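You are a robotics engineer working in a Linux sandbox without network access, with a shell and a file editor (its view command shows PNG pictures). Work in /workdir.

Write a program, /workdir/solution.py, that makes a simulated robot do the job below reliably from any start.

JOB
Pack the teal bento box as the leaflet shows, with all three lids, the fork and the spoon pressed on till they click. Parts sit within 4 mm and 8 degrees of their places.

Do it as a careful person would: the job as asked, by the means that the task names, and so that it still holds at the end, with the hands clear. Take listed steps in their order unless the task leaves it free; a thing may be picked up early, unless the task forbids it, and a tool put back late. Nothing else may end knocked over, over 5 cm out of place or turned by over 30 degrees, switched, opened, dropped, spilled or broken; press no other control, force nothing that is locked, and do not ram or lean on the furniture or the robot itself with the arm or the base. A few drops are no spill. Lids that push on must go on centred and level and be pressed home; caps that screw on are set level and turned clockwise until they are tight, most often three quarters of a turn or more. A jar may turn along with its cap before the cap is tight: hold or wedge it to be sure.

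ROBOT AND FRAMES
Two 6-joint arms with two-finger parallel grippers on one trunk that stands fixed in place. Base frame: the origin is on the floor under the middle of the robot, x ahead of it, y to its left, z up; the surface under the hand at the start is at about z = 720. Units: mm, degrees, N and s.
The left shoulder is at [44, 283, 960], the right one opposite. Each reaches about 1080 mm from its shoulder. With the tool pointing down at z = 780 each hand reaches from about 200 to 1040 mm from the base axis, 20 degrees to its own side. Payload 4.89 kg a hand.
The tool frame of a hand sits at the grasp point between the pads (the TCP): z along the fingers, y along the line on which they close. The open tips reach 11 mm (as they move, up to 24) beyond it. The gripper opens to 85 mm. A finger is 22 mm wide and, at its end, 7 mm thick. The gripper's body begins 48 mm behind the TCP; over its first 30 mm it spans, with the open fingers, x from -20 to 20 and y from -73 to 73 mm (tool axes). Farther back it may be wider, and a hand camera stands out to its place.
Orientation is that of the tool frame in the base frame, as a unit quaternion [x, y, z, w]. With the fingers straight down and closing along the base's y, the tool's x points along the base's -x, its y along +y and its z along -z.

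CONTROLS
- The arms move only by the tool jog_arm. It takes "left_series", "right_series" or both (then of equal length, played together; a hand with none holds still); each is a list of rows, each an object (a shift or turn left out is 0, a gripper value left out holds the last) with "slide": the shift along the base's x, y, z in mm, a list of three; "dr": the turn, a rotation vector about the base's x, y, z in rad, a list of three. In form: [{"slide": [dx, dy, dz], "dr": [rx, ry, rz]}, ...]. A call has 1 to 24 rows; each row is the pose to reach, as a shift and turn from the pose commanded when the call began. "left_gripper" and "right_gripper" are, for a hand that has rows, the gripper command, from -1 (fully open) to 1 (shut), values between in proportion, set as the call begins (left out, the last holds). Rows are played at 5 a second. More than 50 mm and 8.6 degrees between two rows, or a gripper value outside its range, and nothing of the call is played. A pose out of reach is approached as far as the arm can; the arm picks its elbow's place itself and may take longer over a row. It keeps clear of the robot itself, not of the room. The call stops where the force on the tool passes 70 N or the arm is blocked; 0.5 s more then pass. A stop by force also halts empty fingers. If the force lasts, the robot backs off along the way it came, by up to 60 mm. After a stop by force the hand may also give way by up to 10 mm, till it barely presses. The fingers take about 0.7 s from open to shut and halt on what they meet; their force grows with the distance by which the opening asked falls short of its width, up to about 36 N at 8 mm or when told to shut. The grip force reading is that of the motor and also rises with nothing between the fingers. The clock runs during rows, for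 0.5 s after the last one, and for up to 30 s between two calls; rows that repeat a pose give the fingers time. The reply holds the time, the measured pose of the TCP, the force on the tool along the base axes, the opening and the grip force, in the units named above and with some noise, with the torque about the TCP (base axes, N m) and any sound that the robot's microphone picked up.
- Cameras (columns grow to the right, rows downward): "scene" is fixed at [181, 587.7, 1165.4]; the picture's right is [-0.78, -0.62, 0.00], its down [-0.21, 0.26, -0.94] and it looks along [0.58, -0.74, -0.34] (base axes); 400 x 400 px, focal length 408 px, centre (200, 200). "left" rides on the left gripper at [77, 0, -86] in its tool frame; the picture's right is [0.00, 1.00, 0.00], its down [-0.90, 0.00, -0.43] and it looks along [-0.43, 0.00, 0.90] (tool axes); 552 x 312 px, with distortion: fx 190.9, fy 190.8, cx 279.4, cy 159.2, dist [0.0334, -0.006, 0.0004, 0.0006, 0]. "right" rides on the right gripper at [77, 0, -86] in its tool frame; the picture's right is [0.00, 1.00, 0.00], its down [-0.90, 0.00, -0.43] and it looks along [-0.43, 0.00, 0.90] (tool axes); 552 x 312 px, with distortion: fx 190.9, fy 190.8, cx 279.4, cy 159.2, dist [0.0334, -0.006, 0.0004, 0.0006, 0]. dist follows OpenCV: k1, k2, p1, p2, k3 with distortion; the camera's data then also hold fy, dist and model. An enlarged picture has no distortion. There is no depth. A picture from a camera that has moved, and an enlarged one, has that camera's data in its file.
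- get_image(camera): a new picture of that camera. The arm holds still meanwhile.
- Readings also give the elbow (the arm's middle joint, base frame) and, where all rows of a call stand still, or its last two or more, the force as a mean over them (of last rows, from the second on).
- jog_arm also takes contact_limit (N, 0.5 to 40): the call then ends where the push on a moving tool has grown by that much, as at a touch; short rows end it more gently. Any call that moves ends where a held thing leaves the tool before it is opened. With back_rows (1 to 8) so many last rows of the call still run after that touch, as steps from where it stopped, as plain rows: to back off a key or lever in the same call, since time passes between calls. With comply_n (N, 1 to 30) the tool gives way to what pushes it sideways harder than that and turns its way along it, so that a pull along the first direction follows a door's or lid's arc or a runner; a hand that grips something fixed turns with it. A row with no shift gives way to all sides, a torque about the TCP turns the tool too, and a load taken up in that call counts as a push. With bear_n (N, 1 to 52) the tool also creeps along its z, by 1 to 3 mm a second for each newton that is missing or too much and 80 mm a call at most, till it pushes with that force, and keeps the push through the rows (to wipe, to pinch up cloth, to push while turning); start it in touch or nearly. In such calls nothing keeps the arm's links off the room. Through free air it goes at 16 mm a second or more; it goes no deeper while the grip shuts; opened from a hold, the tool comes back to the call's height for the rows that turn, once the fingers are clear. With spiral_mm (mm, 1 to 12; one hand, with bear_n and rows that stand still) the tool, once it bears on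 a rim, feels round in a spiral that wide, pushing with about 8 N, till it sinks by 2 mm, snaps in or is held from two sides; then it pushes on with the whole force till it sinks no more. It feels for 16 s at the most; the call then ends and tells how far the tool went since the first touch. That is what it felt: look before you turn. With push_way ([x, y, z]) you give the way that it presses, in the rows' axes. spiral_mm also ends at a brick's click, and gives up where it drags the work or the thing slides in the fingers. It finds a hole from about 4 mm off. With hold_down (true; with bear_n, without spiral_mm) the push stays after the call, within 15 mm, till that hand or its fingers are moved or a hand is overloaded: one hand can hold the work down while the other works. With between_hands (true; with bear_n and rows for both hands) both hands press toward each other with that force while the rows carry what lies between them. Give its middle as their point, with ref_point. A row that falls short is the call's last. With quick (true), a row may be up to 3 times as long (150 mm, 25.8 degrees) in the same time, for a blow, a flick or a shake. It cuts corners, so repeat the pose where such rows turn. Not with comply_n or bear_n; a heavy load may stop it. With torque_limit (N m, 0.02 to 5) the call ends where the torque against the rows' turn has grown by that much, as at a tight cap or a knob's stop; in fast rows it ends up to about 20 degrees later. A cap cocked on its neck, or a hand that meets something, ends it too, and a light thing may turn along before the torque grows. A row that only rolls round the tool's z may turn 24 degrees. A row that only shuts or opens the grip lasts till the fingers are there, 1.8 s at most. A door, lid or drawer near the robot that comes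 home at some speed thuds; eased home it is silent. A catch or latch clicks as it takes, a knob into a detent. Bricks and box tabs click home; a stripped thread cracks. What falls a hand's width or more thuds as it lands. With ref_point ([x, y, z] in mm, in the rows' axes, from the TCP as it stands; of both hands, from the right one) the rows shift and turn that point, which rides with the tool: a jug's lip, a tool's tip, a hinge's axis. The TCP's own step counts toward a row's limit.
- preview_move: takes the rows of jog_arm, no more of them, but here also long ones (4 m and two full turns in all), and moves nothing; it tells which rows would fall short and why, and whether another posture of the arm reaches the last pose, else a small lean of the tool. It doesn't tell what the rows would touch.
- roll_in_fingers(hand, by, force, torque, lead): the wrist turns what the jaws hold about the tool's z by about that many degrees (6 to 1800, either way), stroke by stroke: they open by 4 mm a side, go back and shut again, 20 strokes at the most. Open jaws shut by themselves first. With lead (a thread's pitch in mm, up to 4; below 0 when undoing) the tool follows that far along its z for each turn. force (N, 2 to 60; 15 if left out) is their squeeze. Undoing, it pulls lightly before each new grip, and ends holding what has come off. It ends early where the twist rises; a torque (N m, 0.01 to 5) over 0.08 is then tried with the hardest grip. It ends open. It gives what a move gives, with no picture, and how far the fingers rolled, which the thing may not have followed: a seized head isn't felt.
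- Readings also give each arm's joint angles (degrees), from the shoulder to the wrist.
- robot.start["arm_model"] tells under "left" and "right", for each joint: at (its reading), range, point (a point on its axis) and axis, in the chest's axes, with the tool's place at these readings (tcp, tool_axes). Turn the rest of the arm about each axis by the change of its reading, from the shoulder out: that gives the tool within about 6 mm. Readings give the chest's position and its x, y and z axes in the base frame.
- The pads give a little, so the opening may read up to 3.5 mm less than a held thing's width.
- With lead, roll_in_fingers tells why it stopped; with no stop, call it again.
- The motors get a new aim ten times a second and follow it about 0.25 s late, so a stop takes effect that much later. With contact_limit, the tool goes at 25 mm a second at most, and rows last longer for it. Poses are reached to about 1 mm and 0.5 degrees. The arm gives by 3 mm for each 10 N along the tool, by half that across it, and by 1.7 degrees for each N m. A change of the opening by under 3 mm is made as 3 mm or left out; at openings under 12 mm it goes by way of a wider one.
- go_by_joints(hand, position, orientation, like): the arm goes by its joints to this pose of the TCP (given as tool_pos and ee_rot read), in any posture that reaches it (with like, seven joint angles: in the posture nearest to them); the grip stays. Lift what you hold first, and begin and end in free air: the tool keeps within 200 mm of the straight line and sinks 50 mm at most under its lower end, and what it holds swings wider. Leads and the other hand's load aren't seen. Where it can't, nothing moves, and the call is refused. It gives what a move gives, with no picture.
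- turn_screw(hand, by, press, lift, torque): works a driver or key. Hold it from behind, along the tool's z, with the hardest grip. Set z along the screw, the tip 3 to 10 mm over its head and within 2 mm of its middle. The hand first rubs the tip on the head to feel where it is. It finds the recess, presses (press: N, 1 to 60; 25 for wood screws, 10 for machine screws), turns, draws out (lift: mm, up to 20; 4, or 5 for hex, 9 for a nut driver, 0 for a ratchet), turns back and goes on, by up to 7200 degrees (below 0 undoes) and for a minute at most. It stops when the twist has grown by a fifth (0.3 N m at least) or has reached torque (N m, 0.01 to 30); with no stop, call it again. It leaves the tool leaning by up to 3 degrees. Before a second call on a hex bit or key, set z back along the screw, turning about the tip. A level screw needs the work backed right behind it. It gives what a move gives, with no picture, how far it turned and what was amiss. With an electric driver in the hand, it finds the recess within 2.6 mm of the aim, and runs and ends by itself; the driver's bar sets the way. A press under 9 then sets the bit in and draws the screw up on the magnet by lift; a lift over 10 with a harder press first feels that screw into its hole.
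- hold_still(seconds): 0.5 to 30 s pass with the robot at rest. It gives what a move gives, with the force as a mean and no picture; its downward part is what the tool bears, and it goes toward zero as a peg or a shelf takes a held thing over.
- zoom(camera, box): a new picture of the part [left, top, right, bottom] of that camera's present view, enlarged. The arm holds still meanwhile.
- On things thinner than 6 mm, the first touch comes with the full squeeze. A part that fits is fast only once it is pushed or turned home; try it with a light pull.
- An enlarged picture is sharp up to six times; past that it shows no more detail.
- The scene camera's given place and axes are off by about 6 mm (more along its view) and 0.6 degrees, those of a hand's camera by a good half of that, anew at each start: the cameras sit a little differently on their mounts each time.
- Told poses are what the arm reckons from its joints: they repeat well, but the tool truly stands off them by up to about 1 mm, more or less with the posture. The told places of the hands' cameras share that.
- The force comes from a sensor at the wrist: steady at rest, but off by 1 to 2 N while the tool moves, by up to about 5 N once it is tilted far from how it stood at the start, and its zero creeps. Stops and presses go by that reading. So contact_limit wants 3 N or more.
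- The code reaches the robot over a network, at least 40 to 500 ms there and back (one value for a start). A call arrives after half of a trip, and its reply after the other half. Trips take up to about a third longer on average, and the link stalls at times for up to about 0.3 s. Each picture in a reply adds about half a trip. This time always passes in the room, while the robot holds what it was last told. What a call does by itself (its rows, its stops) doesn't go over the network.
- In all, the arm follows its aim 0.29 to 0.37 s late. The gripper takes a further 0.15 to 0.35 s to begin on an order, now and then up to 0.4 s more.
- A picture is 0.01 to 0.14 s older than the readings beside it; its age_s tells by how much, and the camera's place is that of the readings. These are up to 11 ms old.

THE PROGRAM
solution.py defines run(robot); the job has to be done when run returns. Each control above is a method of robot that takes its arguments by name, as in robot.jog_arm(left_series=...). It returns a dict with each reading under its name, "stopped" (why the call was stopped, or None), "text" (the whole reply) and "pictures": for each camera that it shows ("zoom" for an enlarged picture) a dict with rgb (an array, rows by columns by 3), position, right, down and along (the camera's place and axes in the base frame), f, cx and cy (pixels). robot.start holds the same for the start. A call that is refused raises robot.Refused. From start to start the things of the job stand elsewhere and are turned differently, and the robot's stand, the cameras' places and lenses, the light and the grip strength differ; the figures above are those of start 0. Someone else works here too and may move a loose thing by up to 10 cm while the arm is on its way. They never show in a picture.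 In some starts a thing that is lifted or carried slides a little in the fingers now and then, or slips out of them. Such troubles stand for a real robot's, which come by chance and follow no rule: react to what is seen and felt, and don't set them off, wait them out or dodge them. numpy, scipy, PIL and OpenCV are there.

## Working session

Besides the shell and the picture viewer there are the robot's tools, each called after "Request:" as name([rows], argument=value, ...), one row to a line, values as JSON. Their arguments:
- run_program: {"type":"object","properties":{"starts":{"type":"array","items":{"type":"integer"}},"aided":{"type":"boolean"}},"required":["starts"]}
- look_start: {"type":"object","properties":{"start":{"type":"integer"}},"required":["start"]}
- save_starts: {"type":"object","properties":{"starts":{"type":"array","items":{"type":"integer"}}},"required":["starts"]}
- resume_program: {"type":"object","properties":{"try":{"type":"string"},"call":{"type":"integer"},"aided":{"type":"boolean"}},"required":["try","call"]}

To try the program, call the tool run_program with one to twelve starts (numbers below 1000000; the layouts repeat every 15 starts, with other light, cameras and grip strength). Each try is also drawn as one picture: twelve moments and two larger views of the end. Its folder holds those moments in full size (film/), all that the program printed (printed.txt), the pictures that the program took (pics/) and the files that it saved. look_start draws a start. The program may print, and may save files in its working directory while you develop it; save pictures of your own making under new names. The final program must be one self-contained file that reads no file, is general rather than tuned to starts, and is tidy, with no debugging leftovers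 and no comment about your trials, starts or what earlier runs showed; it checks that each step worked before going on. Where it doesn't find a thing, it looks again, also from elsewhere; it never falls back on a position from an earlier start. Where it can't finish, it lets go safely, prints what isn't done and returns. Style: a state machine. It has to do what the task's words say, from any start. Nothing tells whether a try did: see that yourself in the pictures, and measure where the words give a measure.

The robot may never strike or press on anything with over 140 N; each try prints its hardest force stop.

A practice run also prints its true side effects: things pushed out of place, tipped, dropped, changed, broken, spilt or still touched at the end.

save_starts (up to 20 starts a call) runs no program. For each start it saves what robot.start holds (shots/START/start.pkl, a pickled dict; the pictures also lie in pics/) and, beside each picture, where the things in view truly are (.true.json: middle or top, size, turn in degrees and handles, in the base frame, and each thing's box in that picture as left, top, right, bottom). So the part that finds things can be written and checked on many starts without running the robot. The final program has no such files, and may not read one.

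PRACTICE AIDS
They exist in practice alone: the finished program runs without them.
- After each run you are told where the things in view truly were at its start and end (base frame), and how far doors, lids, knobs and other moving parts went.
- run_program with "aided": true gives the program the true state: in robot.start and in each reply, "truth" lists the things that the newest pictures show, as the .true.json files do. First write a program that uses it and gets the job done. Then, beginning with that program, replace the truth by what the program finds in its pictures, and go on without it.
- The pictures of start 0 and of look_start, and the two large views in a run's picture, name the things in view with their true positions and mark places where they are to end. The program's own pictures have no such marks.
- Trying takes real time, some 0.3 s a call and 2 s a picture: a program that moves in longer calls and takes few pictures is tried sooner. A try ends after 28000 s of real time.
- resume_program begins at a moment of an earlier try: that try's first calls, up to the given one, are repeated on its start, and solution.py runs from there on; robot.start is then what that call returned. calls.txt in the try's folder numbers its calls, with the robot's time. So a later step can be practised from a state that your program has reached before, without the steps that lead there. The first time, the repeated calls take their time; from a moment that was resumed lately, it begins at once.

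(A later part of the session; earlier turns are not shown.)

```bash
cd /workdir; cat src/e_plan.py
```

```text
# ---------------------------------------------------------------------------------------------
# Planning
# ---------------------------------------------------------------------------------------------

HOVER = 45.0
AMPLE_ROOM = 14.0
# How much wider than a thing the jaws stand at the least, to take it, to let it go and to pass it on.
TAKING_GAP, LEAVING_GAP, PASSING_GAP = 5.0, 3.5, 16.0
# A push begins this far from a thing, and goes on for so many steps of this length.
RUN_UP, PUSH_COUNTS, PUSH_STEP = 18.0, (2, 4, 6, 9), 7.0
# The leaflet leans back behind the board. It is kept clear of as if it were a stair with these heights.
LEAFLET_STEPS = (-9, 20, 45, 65, 80, 100, 130, 180, 240, 300)


class Prism:
    """The space under a convex body."""

    def __init__(self, body):
        corners = cv2.convexHull(body[:, :2].astype(np.float32))
        corners = cv2.approxPolyDP(corners, 0.2, True)[:, 0].astype(float)
        normals = unit(np.roll(corners, -1, axis=0) - corners)[:, ::-1] * (1, -1)
        self.normals = normals * np.sign(normals[0] @ (corners[0] - corners.mean(axis=0)))
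        self.offsets = np.sum(self.normals * corners, axis=1)
        self.low, self.high, self.top = corners.min(axis=0), corners.max(axis=0), body[:, 2].max()

    def near(self, balls, reach):
        """The numbers of the balls that come within `reach` of it from the side, and their distances."""
        x, y, _, radius = balls.T
        reach = reach + radius
        index = np.flatnonzero((x > self.low[0] - reach) & (x < self.high[0] + reach)
                               & (y > self.low[1] - reach) & (y < self.high[1] + reach))
        return index, (balls[index, :2] @ self.normals.T - self.offsets).max(axis=1) - radius[index]


class Terrain:
    """All that stands on and around the table."""

    def __init__(self, board, box, things):
        self.board = board
        ground = [block((-1500, 1500), (-1500, 1500), (TABLE_Z - BOARD_Z,)), block(*BOARD, (0,))]
        neighbours = [block((-400, 600), (side * 520, side * 1200), (120,)) for side in (1, -1)]
        leaflet = [apply(shift(x=157) @ turn("z", about), block((0.55 * low, 400), (-255, 255), (high,)))
                   for low, high in zip(LEAFLET_STEPS, LEAFLET_STEPS[1:]) for about in (7, -7)]
        bodies = [apply(board, body) for body in ground + neighbours + leaflet + fixtures()]
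        bodies += [apply(box, body) for body in box_solids()] + [body for thing in things for body in thing.bodies()]
        self.prisms = [Prism(body) for body in bodies]

    def room(self, balls, ample=AMPLE_ROOM):
        """How far each ball (x, y, z, radius) is, sideways, from all that reaches up to it."""
        flat = balls.reshape(-1, 4)
        order = np.argsort(flat[:, 2] - flat[:, 3])
        flat = np.asfortranarray(flat[order])
        bottoms, room = flat[:, 2] - flat[:, 3], np.full(len(flat), ample)
        for prism in self.prisms:
            index, gaps = prism.near(flat[:np.searchsorted(bottoms, prism.top + 0.5)], ample)
            room[order[index]] = np.minimum(room[order[index]], gaps)
        return room.reshape(balls.shape[:-1])

    def lift_for(self, balls, room):
        """How far the balls must rise to pass over all that lies within `room` of them."""
        flat = np.asfortranarray(balls.reshape(-1, 4))
        lift = -np.inf
        for prism in self.prisms:
            index, gaps = prism.near(flat, room)
            close = flat[index[gaps < room]]
            lift = max(lift, np.max(prism.top - close[:, 2] + close[:, 3], initial=-np.inf))
        return lift

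    def height(self, points):
        """The height of the highest thing under or over each point."""
        flat = np.asfortranarray(np.insert(points.reshape(-1, 3), 3, 0, axis=1))
        heights = np.full(len(flat), -np.inf)
        for prism in self.prisms:
            index, gaps = prism.near(flat, 0.0)
            heights[index[gaps < 0]] = np.maximum(heights[index[gaps < 0]], prism.top)
        return heights.reshape(points.shape[:-1])

    def sunk(self, level):
        """How far a level that must be the board's was measured too low."""
        depth = self.board[2, 3] - level
        return depth if 0 < depth < 4 else 0.0

    def shows(self, points, eye):
        """Which points can be seen from the eye."""
        rays = points[:, None] + np.arange(2, 120, 2.0)[:, None] * unit(eye - points)[:, None]
        return self.room(np.insert(rays + 2 * UP, 3, 0, axis=2), 1.0).min(axis=1) > 0.5


@cache
def jaw_pose(width, low, top, tilt):
    """The tool pose, tilted about y, whose pads reach down to `low` and meet the faces at x = 0."""
    pose = turn("y", tilt) @ DOWN
    pose[2, 3] = low - apply(pose, block((-11, 11), (0,), (tip_of(width),)))[:, 2].min()
    pad = apply(pose, block(np.linspace(-11, 11, 23), (0,), tip_of(width) - np.arange(0, 36)))
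    pose[0, 3] = -pad[pad[:, 2] <= top, 0].mean()
    return pose


@cache
def tools_for(kind, hold):
    """The tool poses of a hold in the frame that the thing rests in, and what each costs."""
    axis = shift(z=hold.width / 2)
    options = [(shift(station) @ axis @ turn("x", roll) @ inverse(axis) @ turn("z", about) @ shift(*offset)
                @ jaw_pose(hold.width, hold.low, hold.top, tilt),
                math.hypot(station - hold.stations[0], offset[0]) / min(kind.radius / 6, 15))
               for station, roll, about, offset, tilt in product(hold.stations, hold.rolls, hold.turns, hold.offsets, hold.tilts)]
    return [np.array(column) for column in zip(*options)]


def rate_poses(side, poses, opening, terrain):
    """For each tool pose: what it costs to go down to it with the jaws so open, and the room around them."""
    _, first, back = np.unique(np.round(poses.reshape(-1, 16) + 1e-4, 2) + 0.0, axis=0, return_index=True,
                               return_inverse=True)
    poses = poses[first]
    reach = np.minimum(spare_reach(side, poses), spare_reach(side, shift(z=HOVER) @ poses))
    roll = np.abs(roll_of(side, poses))
    tilt = tilt_of(poses)
    able = (reach > 5) & (roll < ROLL_LIMIT) & (tilt < 62)
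    rooms = np.zeros(len(poses))
    rooms[able] = terrain.room(robot_balls(side, poses[able], jaw_opening(opening))).min(axis=1)
    costs = 18 / np.maximum(rooms + 0.3, 0.3) + (tilt / 22) ** 2 + np.maximum(35 - reach, 0) / 10 + (roll / 170) ** 2
    return np.where(rooms > 0.2, costs, np.inf)[back.ravel()], rooms[back.ravel()]


@dataclass
class Move:
    """One hand's way of taking a thing and bringing it to `place`.

    That is its seat, unless it is `staged` on a free spot or passed to the other hand's `onward` move.
    """
    cost: float
    side: int
    grasp: np.ndarray
    width: float
    room: float
    place: np.ndarray
    sink: float = 0.0
    staged: bool = False
    onward: "Move" = None


def cheapest(moves):
    return min(filter(None, moves), key=lambda move: move.cost, default=None)


def takings(kind, pose, side, terrain):
    """For each hold of the thing, the moves by which the hand can take it from the pose or leave it there."""
    rest, frame = resting_frame(kind, pose)
    frame[2, 3] += terrain.sunk(frame[2, 3])
    for rank, hold in enumerate(rest.holds):
        tools, base = tools_for(kind, hold)
        costs, rooms = rate_poses(side, frame @ tools, hold.width + TAKING_GAP, terrain)
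        moves = [Move(cost, side, grasp, hold.width, room, pose, hold.sink)
                 for cost, grasp, room in zip(costs + base + 4 * rank, inverse(pose) @ frame @ tools, rooms) if cost < np.inf]
        if moves:
            yield moves


def taking_cost(kind, pose, terrain):
    """What the easiest way to take the thing costs."""
    moves = cheapest(move for side in (1, -1) for moves in takings(kind, pose, side, terrain) for move in moves)
    return moves.cost if moves else np.inf


def plan_setting(moves, places, terrain):
    """The best of the moves, all by one hand and one hold, to end at one of the places; or None."""
    tools = np.array(places)[:, None] @ np.array([move.grasp for move in moves])
    costs = rate_poses(moves[0].side, tools.reshape(-1, 4, 4), moves[0].width + LEAVING_GAP, terrain)[0]
    costs = costs.reshape(len(places), -1) + [move.cost for move in moves]
    where, which = np.unravel_index(np.argmin(costs), costs.shape)
    return replace(moves[which], cost=costs.min(), place=places[where]) if costs.min() < np.inf else None


def plan_direct(kind, pose, places, terrain):
    """The best single move of a thing from its pose to one of the places, or None."""
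    return cheapest(plan_setting(moves, places, terrain) for side in (1, -1) for moves in takings(kind, pose, side, terrain))


def plan_slide(thing, place, terrain):
    """The best move that takes hold of the thing and slides it to a place close by, or None."""
    return cheapest(replace(move, place=place) for side in (1, -1) for moves in takings(thing.kind, thing.pose, side, terrain)
                    for move in moves if spare_reach(side, shift(z=HOVER) @ place @ move.grasp) > 10)


def hands_clear(first, second):
    """Whether the grippers of two moves keep apart, each also while it is open and drawn back."""
    def balls(move, opening, backs):
        own = gripper_balls(round(jaw_opening(move.width + opening)))[::2]
        return np.vstack([np.column_stack([apply(move.grasp @ shift(z=-back), own[:, :3]), own[:, 3]]) for back in backs])

    for backs in ((0,), (30, 60)):
        for moving, still in ((first, second), (second, first)):
            one, other = balls(moving, PASSING_GAP, backs), balls(still, 0, (0,))
            if np.min(cdist(one[:, :3], other[:, :3]) - one[:, 3:] - other[:, 3]) < 9:
                return False
    return True


def plan_meeting(first, second, terrain):
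    """The first move, ending in front of the box with both hands leaning alike toward the thing; or None."""
    down, apart = unit(first.grasp[:3, 2] + second.grasp[:3, 2]), unit(first.grasp[:3, 2] - second.grasp[:3, 2])
    axes = np.array([first.side * np.cross(apart, down), -first.side * apart, -down])
    middle = shift(*-(first.grasp + second.grasp)[:3, 3] / 2)
    options = list(product((0, 60, -60), (70, 100, 130), (0, 15, -15, 30, -30)))
    poses = np.array([shift(terrain.board[0, 3] - 140, y, BOARD_Z + z) @ turn("z", about) @ pose_of(rotation=axes) @ middle
                      for y, z, about in options])
    costs = sum(rate_poses(move.side, poses @ move.grasp, move.width + PASSING_GAP, terrain)[0] for move in (first, second))
    costs += [z / 30 + abs(about) / 10 for _, z, about in options]
    if costs.min() == np.inf:
        return None
    return replace(first, cost=first.cost + second.cost + costs.min() / 2, place=poses[np.argmin(costs)], onward=second)


def plan_passed(kind, pose, place, terrain):
    """The best move in which one hand takes the thing and the other takes it over and sets it down, or None."""
    moves = []
    for side in (1, -1):
        firsts, seconds = sum(takings(kind, pose, side, terrain), []), sum(takings(kind, place, -side, terrain), [])
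        if firsts and seconds:
            cosines = np.array([move.grasp[:3, 2] for move in firsts]) @ np.array([move.grasp[:3, 2] for move in seconds]).T
            costs = np.add.outer([move.cost for move in firsts], [move.cost for move in seconds])
            fitting = np.argwhere((cosines > -0.45) & (cosines < 0.55))
            pairs = ((firsts[one], seconds[other]) for one, other in fitting[np.argsort(costs[tuple(fitting.T)])[:5000]])
            moves += [plan_meeting(*pair, terrain) for pair in islice((pair for pair in pairs if hands_clear(*pair)), 4)]
    return cheapest(moves)


@cache
def fingertips(turns, rolls=(0,)):
    """Tool poses, turned, tilted and rolled, in which the tips of the shut fingers stand on the origin."""
    return np.array([shift(z=7 * abs(math.sin(math.radians(roll)))) @ turn("z", about) @ turn("x", roll) @ jaw_pose(0, 0, 0.2, tilt)
                     for about, tilt, roll in product(turns, TILTS[:9], rolls)])


def plan_press(spot, side, terrain):
    """The best tool pose to bear on the spot with the shut fingers, or None."""
    tools = shift(*spot) @ fingertips(ANY_WAY)
    costs = rate_poses(side, shift(z=1) @ tools, 0, terrain)[0]
    return tools[np.argmin(costs)] if costs.min() < np.inf else None


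def room_around(kind, poses, terrain):
    """How far each point of the thing is from the neighbours, in each of the poses."""
    points = kind.skin @ np.swapaxes(poses[..., :3, :3], -1, -2) + poses[..., None, :3, 3]
    points[..., 2] = np.maximum(points[..., 2], points[..., 2].min() + 6)
    return terrain.room(np.insert(points, 3, 1, axis=-1), 45.0)


def pushed(kind, pose, contact, step, terrain):
    """The poses that a thing slides through while a point of it is pushed on step by step, and the room around them.

    It swings as it goes, unless a neighbour keeps it straight.
    """
    spread = np.var(apply(pose, kind.skin)[:, :2], axis=0).sum()
    swinging, straight = [pose], [shift(*(number * step)) @ pose for number in range(max(PUSH_COUNTS) + 1)]
    for number in range(max(PUSH_COUNTS)):
        point = contact + number * step
        arm = (point - apply(swinging[-1], kind.middle)) * (1, 1, 0)
        about = spin(np.cross(arm, step) / (spread + arm @ arm))
        swinging.append(pose_of(point + step, about) @ shift(*-point) @ swinging[-1])
    poses = np.array([swinging, straight])
    rooms = room_around(kind, poses, terrain)
    kept = int(np.sum(rooms[0, :5] < 0) > np.sum(rooms[1, :5] < 0) + 4)
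    return poses[kept], rooms[kept]


def plan_stroke(frame, length, terrain, crowded):
    """The best hand and tool pose to come down at the frame, in the crowded terrain, and go on along its x; or None."""
    strokes = []
    for side in (1, -1):
        tools, costs = frame @ fingertips((0, 90, 180, 270), (0, 12, -12, 24, -24)), 0
        for along in np.linspace(0, length, 5):
            if len(tools):
                costs = np.maximum(costs, rate_poses(side, shift(*(along * frame[:3, 0])) @ tools, 0, terrain if along else crowded)[0])
                tools, costs = tools[costs < 40], costs[costs < 40]
        strokes += [(cost, side, tool) for cost, tool in zip(costs, tools)]
    return min(strokes, key=lambda stroke: stroke[0])[1:] if strokes else None


def plan_push(kind, pose, terrain, crowded, chance):
    """The best move in which the shut fingers push the thing into the open, or None. `crowded` includes the thing.

    It costs what it will then cost to take the thing. By `chance` it is not the same move each time.
    """
    points = apply(pose, kind.skin)
    points[:, 2] += terrain.sunk(points[:, 2].min())
    rim = points[ConvexHull(points[:, :2]).vertices]
    low, high = points[:, 2].min(), points[:, 2].max()
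    options = []
    for (contact, outward), about in product(zip(*walk(rim, rim[:, :2], kind.radius / 6)), ANY_WAY):
        frame = shift(*contact[:2]) @ turn("z", heading(terrain.board) + about) @ shift(-RUN_UP)
        if outward @ frame[:2, 0] > -0.9:
            continue
        ground = max(low, terrain.height(apply(frame, block((-6, 6), (-6, 6), (0,)))).max())
        if ground > high - 2:
            continue
        poses, rooms = pushed(kind, pose, contact, PUSH_STEP * frame[:3, 0], terrain)
        overlaps = np.maximum.accumulate(np.sum(rooms < 0, axis=1))
        ends = (inverse(terrain.board) @ poses @ shift(*kind.middle))[:, :2, 3]
        astray = np.abs(ends - np.clip(ends, *np.transpose(BOARD))).max(axis=1)
        swings = np.array([np.linalg.norm(turn_between(pose, one)) for one in poses])
        gains = (rooms.mean(axis=1) + np.percentile(rooms, 75, axis=1)) / 2 - astray / 4 - 6 * swings ** 2
        options += [(gains[count] + chance.normal(0, 0.7), shift(z=ground + min((high - ground) / 4, 4)) @ frame, count, poses[count])
                    for count in PUSH_COUNTS if overlaps[count] <= overlaps[0] + 2 and astray[count] <= max(astray[0], 25)]
    moves = []
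    for _, frame, count, end in sorted(options, key=lambda option: -option[0])[:80]:
        length = RUN_UP - 9 + count * PUSH_STEP
        stroke = len(moves) < 12 and plan_stroke(frame, length, terrain, crowded)
        if stroke:
            moves.append(Move(taking_cost(kind, end, terrain), stroke[0], inverse(pose) @ stroke[1], 0, 0,
                              shift(*(length * frame[:3, 0])) @ pose, 5 * (high - frame[2, 3] < 6)))
    return min(moves, key=lambda move: round(min(move.cost, 60) / 3), default=None)


def staging_places(kind, pose, terrain):
    """Poses on free spots of the board in which the thing lies as it does in the given pose."""
    lopsided = kind.turns is not ROUND or 10 < lean(pose) < 170
    rests = [turn("z", about) @ kind.settled(pose) for about in (range(0, 360, 45) if lopsided else (0,))]
    (front, back), (right, left) = BOARD
    edge = min(kind.radius + 10, 65)
    grid = block(np.arange(front + edge, back - edge, 12), np.arange(right + edge, left - edge, 12), (0,))
    grid = apply(terrain.board, grid[np.any(np.abs(grid[:, :2]) > OPEN_BOX.points[:, :2].max(axis=0) + edge, axis=1)])
    places = []
    for rest in rests:
        footprint = np.unique((apply(rest, kind.shell) * (1, 1, 0)).round(1), axis=0)
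        room = terrain.room(np.insert(grid[:, None] + footprint + 10 * UP, 3, 8, axis=2), 30.0).min(axis=1)
        for _ in range(3 if lopsided else 6):
            if room.max() > 0:
                spot = grid[np.argmax(room - 0.005 * np.abs(grid[:, 1]))]
                places.append(shift(*spot) @ rest)
                room[np.linalg.norm(grid - spot, axis=1) < 90] = 0
    return places


def alike(kind, places):
    return [place @ turn("z", about) for place in places for about in kind.turns]


def plan_staged(kind, pose, spots, terrain):
    """The best move of a thing to one of the free spots, where it is let go as low as the fingers allow; or None."""
    for height in (0, 3, 6, 11):
        move = cheapest(plan_direct(kind, pose, alike(kind, [shift(z=height) @ spot]), terrain) for spot in spots)
        if move:
            return replace(move, staged=True)
    return None


def plan_aside(kind, pose, terrain):
    """The best move of a thing to any free spot, where it lies as it does now; or None."""
    spots = staging_places(kind, resting_frame(kind, pose)[0].pose, terrain)
    return plan_staged(kind, pose, spots[::1 + len(spots) // 9], terrain)


def plan_tipped(kind, pose, terrain):
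    """The best move that lays a round thing where it can be stood up, or a lid so that it topples upright; or None."""
    spots = [spot for spot in staging_places(kind, turn("y", 72) if kind is POT_LID else LYING, terrain) if kind is POT_LID
             or plan_direct(kind, spot, alike(kind, [shift(*spot[:2, 3], terrain.board[2, 3])]), terrain)]
    return plan_staged(kind, pose, spots[::1 + len(spots) // 12], terrain)


def plan_move(kind, pose, place, terrain):
    """The best next move toward the place, or None.

    It goes straight there or by way of a free spot. Failing that, a round thing that is not upright
    is tipped, and any other thing is passed from hand to hand.
    """
    moves = [plan_direct(kind, pose, alike(kind, [place]), terrain)]
    if moves[0] and moves[0].cost < 15:
        return moves[0]
    spots = [] if kind is DIVIDER else staging_places(kind, kind.rests[0].pose, terrain)
    onward = [(plan_direct(kind, spot, alike(kind, [place]), terrain), spot) for spot in spots]
    onward = sorted((pair for pair in onward if pair[0]), key=lambda pair: pair[0].cost)[:10]
    for second, spot in onward:
        first = plan_staged(kind, pose, [spot], terrain)
        if first:
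            costs = sorted([first.cost, second.cost])
            moves.append(replace(first, cost=costs[1] + 0.2 * costs[0] + 4 + first.place[2, 3] - spot[2, 3]))
    if any(moves):
        return cheapest(moves)
    if kind.turns is not ROUND:
        return plan_passed(kind, pose, place, terrain)
    return plan_tipped(kind, pose, terrain) if lean(pose) > (125 if kind is PICK else 45) else None
```

```bash
cd /workdir; cat src/d_parts.py
```

```text
# ---------------------------------------------------------------------------------------------
# The box and its parts. Each rests on its own z = 0, with its long side along x.
# ---------------------------------------------------------------------------------------------

TABLE_Z, BOARD_Z = 720.0, 729.0
BOARD = (-205, 125), (-420, 420)
FLOOR, RIM = 4.0, 48.0
SEAT_X, SEAT_Y, SLOT_Y = 37.0, 75.0, 37.0
BOX = Outline(("teal",), [block((-78.8, 78.8), (-113.8, 113.8), (0, RIM))])


def frame_walls(half_x, half_y, thickness, zs):
    return ([block((-half_x, half_x), (side * half_y, side * (half_y - thickness)), zs) for side in (1, -1)]
            + [block((side * half_x, side * (half_x - thickness)), (-half_y, half_y), zs) for side in (1, -1)])


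def box_solids():
    ribs = [block((x * 68, x * 76), (y * 31, y * 43), (0, 40)) for x in (1, -1) for y in (1, -1)]
    seats = [circle(26, 7, 10) + (x, y, 0) for x in (SEAT_X, -SEAT_X) for y in (SEAT_Y, 0, -SEAT_Y)]
    return [block((-79, 79), (-114, 114), (0, FLOOR))] + frame_walls(79, 114, 3, (0, RIM)) + ribs + seats


def fixtures():
    """What stands fast on the board. The board's frame is that of the box as it is laid out."""
    rests = [block((-176, -84), (y - 5, y + 5), (0, 8)) for y in (-289, -225)]
    racks = [block((x - 9, x + 9), (352, 403), (0, 12)) for x in (-25, 65)]
    return [block((-165, -135), (-5, 85), (0, 23))] + rests + racks


ROUND = tuple(range(0, 360, 5))
ANY_WAY, ACROSS, LENGTHWISE = ROUND[::3], (0, 180), (90, 270)
TILTS = (0, 8, -8, 16, -16, 24, -24, 32, -32, 40, -40, 48, -48, 56, -56)
UPRIGHT, LYING, ON_SIDE, OVERTURNED = np.eye(4), turn("y", 90), turn("x", 90), turn("x", 180)


@dataclass(frozen=True)
class Hold:
    """Where the jaws take a resting thing.

    They meet faces that lie `width` apart and end at height `top`, and reach down to height `low`.
    They stand at one of the `stations` along x and close along y, turned by one of the `turns` and
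    then shifted by one of the `offsets`. They lean by one of the `tilts`, round a lying cylinder also
    sideways by the `rolls`. For a thin edge they `sink` further, until they feel the ground.
    """
    width: float
    low: float
    top: float
    stations: tuple = (0,)
    turns: tuple = ACROSS
    offsets: tuple = ((0, 0),)
    tilts: tuple = TILTS
    rolls: tuple = (0,)
    sink: float = 0.0


@dataclass
class Rest:
    """A way for a thing to lie: its pose over the origin, and the holds that it then offers."""
    pose: np.ndarray
    holds: list


@dataclass(eq=False)
class Kind:
    """A sort of part. It looks the same after each of its `turns` about z, if `reversible` also overturned.

    The first of its `rests` is how it is laid out; it then shows none of the `tints` that its colours
    take on in the box's shade. A soft one is squeezed by `give` mm only.
    """
    name: str
    outline: Outline
    rests: list
    turns: tuple = (0,)
    solids: list = None
    reversible: bool = False
    give: float = 0.0
    tints: tuple = ()

    def __post_init__(self):
        self.colours, self.solids = self.outline.colours, self.solids or self.outline.bodies
        self.outline.colours += self.tints
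        self.points = np.vstack(self.solids)
        self.middle = (self.points.min(axis=0) + self.points.max(axis=0)) / 2
        self.radius = float(np.linalg.norm(self.points - self.middle, axis=1).max())
        self.rests = [Rest(self.settled(rest.pose), rest.holds) for rest in self.rests]
        self.shell = shell(*zip(self.points.min(axis=0), self.points.max(axis=0)), 15)
        self.skin = skin(self.solids, 160)
        body = self.outline.bodies[0]
        spots = body[np.linspace(0, len(body) - 1, 24).astype(int)]
        self.filling = np.vstack([share * spots + (1 - share) * body.mean(axis=0) for share in (0.2, 0.4, 0.6, 0.8)])

    def settled(self, pose):
        """A pose turned like the given one, with the middle over the origin and the lowest point at z = 0."""
        x, y, _ = apply(pose, self.middle)
        return shift(-x, -y, -apply(pose, self.points)[:, 2].min()) @ pose

    def turned(self, pose, about):
        """The pose after a turn of the thing about its middle, in its own axes."""
        return pose @ shift(*self.middle) @ about @ shift(*-self.middle)


def spread_out(step, count):
    return (0, *(side * step * number for number in range(1, count + 1) for side in (1, -1)))


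def divider():
    rests = [Rest(UPRIGHT, [Hold(3, 19, 36, spread_out(14, 3))]),
             Rest(ON_SIDE, [Hold(36, 2.6, 4, spread_out(14, 4), tilts=TILTS[:9], sink=7)])]
    outline = Outline(("lime",), [block((-75, 75), (-1.5, 1.5), (0, 36))])
    return Kind("divider", outline, rests, (0, 180), reversible=True, tints=("green",))


def pot(name, colour, *tints):
    outline = Outline((colour,), [turned_body((23.6, 21.3), (23.6, 28.3))], [circle(23.6, 28.3), circle(21, 28.3)],
                      [turned_body((21.3, 0), (21.3, 22))], [circle(21, 0)])
    rests = [Rest(UPRIGHT, [Hold(47, 16, 28, turns=ANY_WAY)]),
             Rest(LYING, [Hold(47, 13, 34, (10,)), Hold(28.3, 22, 46, turns=LENGTHWISE)]),
             Rest(OVERTURNED, [Hold(42.6, 12, 28, turns=ANY_WAY)])]
    return Kind(name, outline, rests, ROUND, [turned_body((21, 0), (23.5, 21), (23.5, 28.3))], tints=tints)


def pot_lid():
    outline = Outline(("purple",), [turned_body((26.7, 0), (26.8, 9.5))], [circle(26.8, 9.5)],
                      under=[circle(26.7, 0), circle(24.4, 0)])
    across, by_rim = Hold(53.6, 1.5, 9.5, turns=ANY_WAY), Hold(5, 3.5, 9.5, (0,), ANY_WAY, ((0, 24.5),), TILTS[:3])
    rests = [Rest(UPRIGHT, [across]), Rest(LYING, [Hold(53.6, 17, 37), Hold(9.5, 36, 53, turns=LENGTHWISE)]),
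             Rest(OVERTURNED, [across, by_rim])]
    return Kind("pot lid", outline, rests, ROUND)


def cup(name, *colours):
    body, food = turned_body((20.3, 0), (24, 25.4)), turned_body((19, 25), (17, 36))
    rests = [Rest(UPRIGHT, [Hold(47.5, 13, 25, turns=ANY_WAY)]),
             Rest(LYING, [Hold(47.5, 13, 34, (3,)), Hold(36, 20, 42, turns=LENGTHWISE)]),
             Rest(OVERTURNED, [Hold(47, 6, 20, turns=ANY_WAY)])]
    return Kind(name, Outline(colours, [body], vague=[food]), rests, ROUND, [body, food], give=5)


def wrap():
    rests = [Rest(UPRIGHT, [Hold(42, 10, 25, turns=ANY_WAY)]),
             Rest(LYING, [Hold(42, 11, 32, (2,)), Hold(25.5, 18, 41, turns=LENGTHWISE)])]
    return Kind("wrap", Outline(("warm",), [turned_body((20.8, 0), (20.9, 25.5))]), rests, ROUND, reversible=True, give=3)


def pick():
    head, stem = turned_body((6.35, 21.3), (6.35, 32.4), (4.4, 35)), turned_body((0.65, 0), (1.75, 5.6), (1.75, 22))
    askew = tuple((along, 0) for along in spread_out(3.3, 2))
    lying = [Hold(12.7, 1.2, 9, (11.5, 7.5, 3.5)), Hold(12.7, 3.8, 8, (11.5, 7.5), rolls=(0, 8, -8), sink=2),
             Hold(35, 1.2, 9, turns=LENGTHWISE), Hold(35, 3.8, 9, (0,), LENGTHWISE, askew, TILTS[:5], sink=3),
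             Hold(3.5, 3.8, 8, (-10.5, -13), sink=4)]
    rests = [Rest(LYING, lying), Rest(UPRIGHT, [Hold(12.7, 23, 33, turns=ANY_WAY)]),
             Rest(OVERTURNED, [Hold(12.7, 3, 13, turns=ANY_WAY), Hold(3.5, 17, 28, (0,), ANY_WAY, askew, TILTS[:11])])]
    return Kind("pick", Outline(("red",), [head, stem]), rests, ROUND)


def big_lid():
    plate = block((-117.8, 117.8), (-82.8, 82.8), (0, 10.8))
    tray = [wall + (0, -TRAY_Y, 0) for wall in frame_walls(64.3, 27.4, 2.7, (11, 16.6))]
    clips = [block((x - 4, x + 4), (y - 10.5, y + 10.5), (11, 25)) for x in (-18, 46) for y in (FORK_Y, SPOON_Y)]
    outline = Outline(("lime",), [plate], [rectangle((-61.7, 61.7), (-TRAY_Y - 24.7, -TRAY_Y + 24.7), 16.6)])
    return Kind("big lid", outline, [Rest(UPRIGHT, [Hold(12, 15, 34, spread_out(15, 2))])],
                solids=[plate, block((-45, 45), (-6, 6), (11, 35))] + tray + clips)


def ice_pack():
    outline = Outline(("blue",), [rounded_block((-60, 60), (-22.9, 22.9), (0, 17.8), 3.2)])
    rests = [Rest(UPRIGHT, [Hold(46, 7.5, 16, spread_out(15, 2))]), Rest(ON_SIDE, [Hold(18, 24, 44, spread_out(15, 3))])]
    return Kind("ice pack", outline, rests, (0, 180), reversible=True)


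def cutlery(name, colour, head):
    handle = rounded_block((-25.5, 63), (-6.45, 6.45), (0, 9.2), 3)
    off_ground = Hold(13, 1.2, 8, (13, 5, 22, -8, 34))
    rests = [Rest(UPRIGHT, [Hold(13, -1.5, 8, (13, 5, 22)), off_ground]),
             Rest(OVERTURNED, [Hold(13, 1.2, 8, (13, -12, 34, 52))])]
    return Kind(name, Outline((colour,), [handle, head]), rests)


def open_box():
    walls = [Hold(3, 41.5, RIM, (-77.5, 77.5), LENGTHWISE), Hold(3, 41.5, RIM, offsets=((0, 112.5), (0, -112.5)))]
    return Kind("box", BOX, [Rest(UPRIGHT, walls)])


TRAY_Y, FORK_Y, SPOON_Y = 49.1, 32.0, 64.0
OPEN_BOX, BIG_LID, ICE_PACK = open_box(), big_lid(), ice_pack()
DIVIDER, POT_LID, WRAP, PICK = divider(), pot_lid(), wrap(), pick()
PEPPER_POT, TOFU_POT = pot("pepper pot", "pepper", "orange"), pot("tofu pot", "tofu", "sage")
CARROT_CUP, BROCCOLI_CUP = cup("carrot cup", "yellow", "orange"), cup("broccoli cup", "green")
FORK = cutlery("fork", "orange", np.array([(x, side * y, z) for x, y in ((-25.5, 6.5), (-35, 10.6), (-62.6, 10.6))
                                           for side in (1, -1) for z in (4, 6.3)]))
SPOON = cutlery("spoon", "pink", np.vstack([circle(1, 9) * (19, 13.1, 1), circle(1, 2) * (10, 7, 1)]) - (44.4, 0, 0))


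@dataclass(eq=False)
class Thing:
    """One part, where it was last seen: from `afar` or from close by. Of a `vague` one only the spot is known."""
    kind: Kind
    pose: np.ndarray
    vague: bool = False
    packed: bool = False
    afar: bool = False

    @property
    def middle(self):
        return apply(self.pose, self.kind.middle)

    def bodies(self):
        return [apply(self.pose, solid) for solid in self.kind.solids]


def resting_frame(kind, pose):
    """The rest that is nearest to the thing's pose, and the frame, level or not, in which it rests so."""
    downhill = math.degrees(math.atan2(-pose[2, 1], -pose[2, 0]))
    options = [(rest, pose @ turn("z", about) @ inverse(rest.pose))
               for rest in kind.rests for about in ((downhill,) if kind.turns is ROUND else kind.turns)]
    return max(options, key=lambda option: option[1][2, 2])
```

```bash
cd /workdir; cat src/f_hand.py; cat dev/x_drop.py
```

```text
# ---------------------------------------------------------------------------------------------
# A hand with its camera
# ---------------------------------------------------------------------------------------------

class Blocked(Exception):
    """A move did not end where it should."""


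class Hand:
    """One arm: its readings, its moves and its pictures.

    `held` is the part between its fingers, with its pose in the tool frame. `board` is the board's
    frame as this arm's joints tell it.
    """

    def __init__(self, robot, name):
        self.robot, self.name = robot, name
        self.side = 1 if name == "left" else -1
        self.lens = robot.start["pictures"][name]
        self.view_size = np.array(np.shape(self.lens["rgb"])[1::-1])
        self.mount, self.white, self.board, self.held = np.zeros(7), None, None, None
        self.heard_click = False
        self.read(robot.start)

    def read(self, reply):
        rotation = Rotation.from_quat(reply[self.name + "_ee_rot"]).as_matrix()
        self.pose = pose_of(reply[self.name + "_tool_pos"], rotation)
        self.width = float(np.clip(reply[self.name + "_grip_width"], 0, FULLY_OPEN + 1))
        self.force = np.array(reply[self.name + "_contact_force"])
        self.squeeze = reply[self.name + "_grasp_force"]

    def listen(self, reply):
        self.heard_click |= any(word in sound for sound in re.findall("heard:.*", reply["text"]) for word in ("snap", "click"))

    @property
    def load(self):
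        """Points around what the hand carries, in the tool frame."""
        return apply(self.held.pose, self.held.kind.shell) if self.held else np.zeros((0, 3))

    def play(self, poses, opening=None, **options):
        """Moves through the poses; returns why the move was stopped, or None."""
        if opening is not None:
            options[self.name + "_gripper"] = float(np.clip(1 - 2 * opening / FULLY_OPEN, -1, 1))
        poses = [row for start, end in zip([self.pose] + poses, poses) for row in rows_between(start, end, math.ceil(
            max(distance(start, end) / 48, np.linalg.norm(turn_between(start, end)) / 0.146, 1)))]
        for first in range(0, len(poses), 24):
            rows = [{"slide": (pose[:3, 3] - self.pose[:3, 3]).tolist(), "dr": turn_between(self.pose, pose).tolist()}
                    for pose in poses[first:first + 24]]
            reply = self.robot.jog_arm(**{self.name + "_series": rows}, **options)
            self.read(reply)
            self.listen(reply)
            if reply["stopped"]:
                return reply["stopped"]
        return None

    def grip(self, opening):
        if self.play([self.pose] * 4, opening):
            self.play([self.pose] * 4, opening)

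    def grips(self, kind, width):
        """Whether the jaws bear on a thing of that kind and width."""
        return self.squeeze > 0.5 and max(width - kind.give - 7.5, 1.2) < self.width < width + 3

    def take(self, thing, move):
        """Shuts the jaws on the thing, and tells whether they have it. A soft one is pinched as lightly as will do."""
        kind = thing.kind
        for tighter in (0, 1.2, 2.4) if kind.give else (10,):
            self.grip(move.width - kind.give - tighter)
            if self.grips(kind, move.width):
                self.held = Thing(kind, inverse(self.pose) @ thing.pose)
                self.held.pose[1, 3] = inverse(move.grasp)[1, 3]
                return True
            self.grip(jaw_opening(move.width + TAKING_GAP))
        return False

    def let_go(self, opening):
        self.held = None
        self.grip(opening)

    def slide(self, goal, step=25.0, **options):
        """Moves in a straight line and settles there."""
        return self.play(straight_path(self.side, self.pose, goal, step) + [goal], **options)

    def within_reach(self, pose, spare=4.0):
        """The pose, drawn level toward the shoulder as far as it takes to reach it."""
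        inward = shift(*(2 * unit((SHOULDER * (1, self.side, 1) - pose[:3, 3]) * (1, 1, 0))))
        for _ in range(200):
            if spare_reach(self.side, pose) >= spare:
                break
            pose = inward @ pose
        return pose

    def path_through(self, corners, step=40.0):
        return [row for start, end in zip(corners, corners[1:]) for row in straight_path(self.side, start, end, step)]

    def level_for(self, corners, terrain, opening):
        """The height of the TCP at which the hand and its load clear all along the way, seen or not."""
        rows = np.array(corners[:1] + self.path_through(corners, 20.0))
        rows[:, 2, 3] = 0
        carried = np.insert(np.vstack([apply(row, self.load) for row in rows]), 3, 0, axis=1)
        balls = np.vstack([robot_balls(self.side, rows, opening).reshape(-1, 4), carried])
        return max(terrain.lift_for(balls, 12.0), BOARD_Z + 36 - np.min(balls[:, 2] - balls[:, 3])) + 12.0

    def above(self, pose, terrain, opening):
        """The pose, raised clear of all around it."""
        level = self.level_for([pose], terrain, opening)
        return self.within_reach(shift(z=max(level - pose[2, 3], 25)) @ pose)

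    def travel(self, goal, terrain, opening=None):
        """Goes up, across and down to the goal."""
        routes = []
        for back in (0, 70, 140):
            detour = [shift(x=-back) @ self.pose, shift(x=-back) @ goal] if back else []
            corners = [self.pose] + detour + [goal]
            level = self.level_for(corners, terrain, max(self.width, opening or 0))
            routes.append((max(level, self.pose[2, 3], goal[2, 3]) + back / 10, level, corners))
        _, level, corners = min(routes, key=lambda route: route[0])
        high = [self.within_reach(shift(z=max(level - corner[2, 3], 0)) @ corner) for corner in corners]
        rows = []
        for leg in ([self.pose, high[0]], high, [high[-1], goal]):
            if distance(leg[0], leg[-1]) > 2 or leg is high:
                rows += [self.within_reach(row, 1.0) for row in self.path_through(leg) + [leg[-1]]]
        stopped = self.play(rows + [goal], opening)
        if stopped or distance(self.pose, goal) > 5:
            raise Blocked(stopped or "the hand fell short of its goal")

    def feel_to(self, goal, *stops):
        """Goes by the stops to the goal, unless it touches something; returns how far short of the goal it ended."""
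        self.play(self.path_through([self.pose, *stops, goal], 5.0) + [goal], contact_limit=6)
        return distance(self.pose, goal)

    def come_down(self, tool, terrain, opening, sink=0.0):
        """Goes over and down to the tool pose, the last stretch square to the jaws; tells whether it got there.

        It goes on by `sink` unless it touches the ground.
        """
        near = shift(*(25 * unit(UP - tool[2, 1] * tool[:3, 1]))) @ tool
        self.travel(self.above(shift(*(near - tool)[:2, 3]) @ tool, terrain, opening), terrain, opening)
        return self.feel_to(shift(z=-sink) @ tool, near) < 3 + sink

    def push_down(self, goal, force, firm=True):
        """Pushes slowly to the goal, if firm on against it, with that force; returns how far above it it ended."""
        beyond = shift(z=(-0.6 * force - 3) * firm) @ goal
        step = max(0.8, distance(self.pose, beyond) / 22.5)
        self.play(straight_path(self.side, self.pose, beyond, step)[:24], contact_limit=force)
        return self.pose[2, 3] - goal[2, 3]

    def rise(self, height):
        stopped = self.slide(self.within_reach(shift(z=height) @ self.pose), 20.0)
        if stopped:
            raise Blocked(stopped)

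    def peer(self, eye, target, terrain, roll=None, opening=FULLY_OPEN):
        """Brings the camera to look at the target from the eye, or from as near it as the arm gets."""
        roll = roll_of(self.side, self.pose) if roll is None else roll
        inward = 20 * unit((SHOULDER * (1, self.side, 1) - eye) * (1, 1, 0))
        options = []
        for steps in range(16):
            place = eye + steps * inward
            camera = frame_along(place, target - place + (1e-3, 0, 0))
            poses = np.array([camera @ turn("z", about) @ inverse(CAMERA) for about in range(0, 360, 10)])
            rolls, tilts = roll_of(self.side, poses), tilt_of(poses)
            able = (spare_reach(self.side, poses) > 25) & (np.abs(rolls) < ROLL_LIMIT) & (tilts < 60)
            able &= terrain.room(robot_balls(self.side, poses, FULLY_OPEN) - (0, 0, 20, 0)).min(axis=1) >= AMPLE_ROOM
            costs = steps + np.abs(rolls - roll) / 30 + (tilts / 45) ** 2
            options += list(zip(costs[able], poses[able]))
        if not options:
            raise Blocked("there is no way to look at that spot")
        self.travel(min(options, key=lambda option: option[0])[1], terrain, opening)

    def picture(self, left, top, right, bottom):
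        """An enlarged picture of that part of the camera's view, with the fingers marked as hiding it."""
        reply = self.robot.zoom(camera=self.name, box=[int(left), int(top), int(right), int(bottom)])
        picture = reply["pictures"]["zoom"]
        self.listen(reply)
        if self.white is None:
            self.white = white_of(picture["rgb"])
        view = View(picture, self.pose[:3, 3], self.mount, self.white)
        view.width, self.pose = self.width, view.tool
        for body in finger_bodies(self.width):
            view.hide(apply(view.tool, body), 1.5)
        return view

    def pixels_of(self, points, pose):
        """Where the points lie in the camera's whole view when the tool is at the pose."""
        local = apply(inverse(pose @ CAMERA @ nudged(np.eye(4), self.mount)), points)
        return local[:, :2] / np.maximum(local[:, 2:], 30) * self.lens["f"] + (self.lens["cx"], self.lens["cy"])

    def drawn_back(self, pose, points):
        """The pose, raised and shifted toward the camera's side until the view takes in all the points."""
        for _ in range(6):
            pixels = self.pixels_of(points, pose)
            if np.all((pixels > 0) & (pixels < self.view_size)):
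                break
            pose = self.within_reach(shift(*(8 * pose[:2, 0]), 10) @ pose)
        return pose

    def look_at(self, points):
        """A picture that shows the points as large as it can."""
        pixels = self.pixels_of(points, self.pose)
        low, high = np.clip([pixels.min(axis=0), pixels.max(axis=0)], 0, self.view_size)
        half = np.clip(np.max((high - low + 8) / self.view_size), 0.2, 0.8) * self.view_size / 2
        middle = np.clip((low + high) / 2, half, self.view_size - half)
        return self.picture(*(middle - half), *(middle + half))
# ---- injected drops (development only) ----
import os as _os
_rng=np.random.default_rng(int(_os.getcwd().split('start')[-1]) if 'start' in _os.getcwd() else 0)
_P_DROP=0.4
_plan={s.name:(_rng.uniform(0.15,1.0) if _rng.random()<_P_DROP else None) for s in leaflet_steps()}
if 'start' in _os.getcwd() and int(_os.getcwd().split('start')[-1])>216:
    _plan={s.name:(_rng.uniform(0.1,0.9)**2 if _rng.random()<(0.8 if s.kind is DIVIDER else 0.45) else None) for s in leaflet_steps()}
_carry=Packer.carry; _play=Hand.play
def _dcarry(self):
    if _plan.get(self.step.name) and self.thing.kind is self.step.kind and not self.move.staged: _S['drop']=_plan.pop(self.step.name)
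    return _carry(self)
_dcarry.__name__='carry'; Packer.carry=_dcarry
def _dplay(self,poses,opening=None,**o):
    f=_S.pop('drop',None)
    if f is None or not self.held: return _play(self,poses,opening,**o)
    k=max(1,min(int(round(f*len(poses))),len(poses)-1)); w=self.width
    _play(self,poses[:k]); z=apply(self.pose@self.held.pose,self.held.kind.middle)
    _p('  INJECT',self.held.kind.name,'f %.2f'%f,z,'box',apply(inverse(_S['packer'].box),z))
    _play(self,(poses[k:k+3]+[poses[-1]]*0)+[poses[min(k+2,len(poses)-1)]]*2,jaw_opening(w+12))
    return 'injected: the held thing left the tool'
Hand.play=_dplay
def _stop(self,name):
    return self.troubles>=25 or (self.step is not None and self.step.tries>=16) or self.robot.n>1200
_S['stop']=_stop
```

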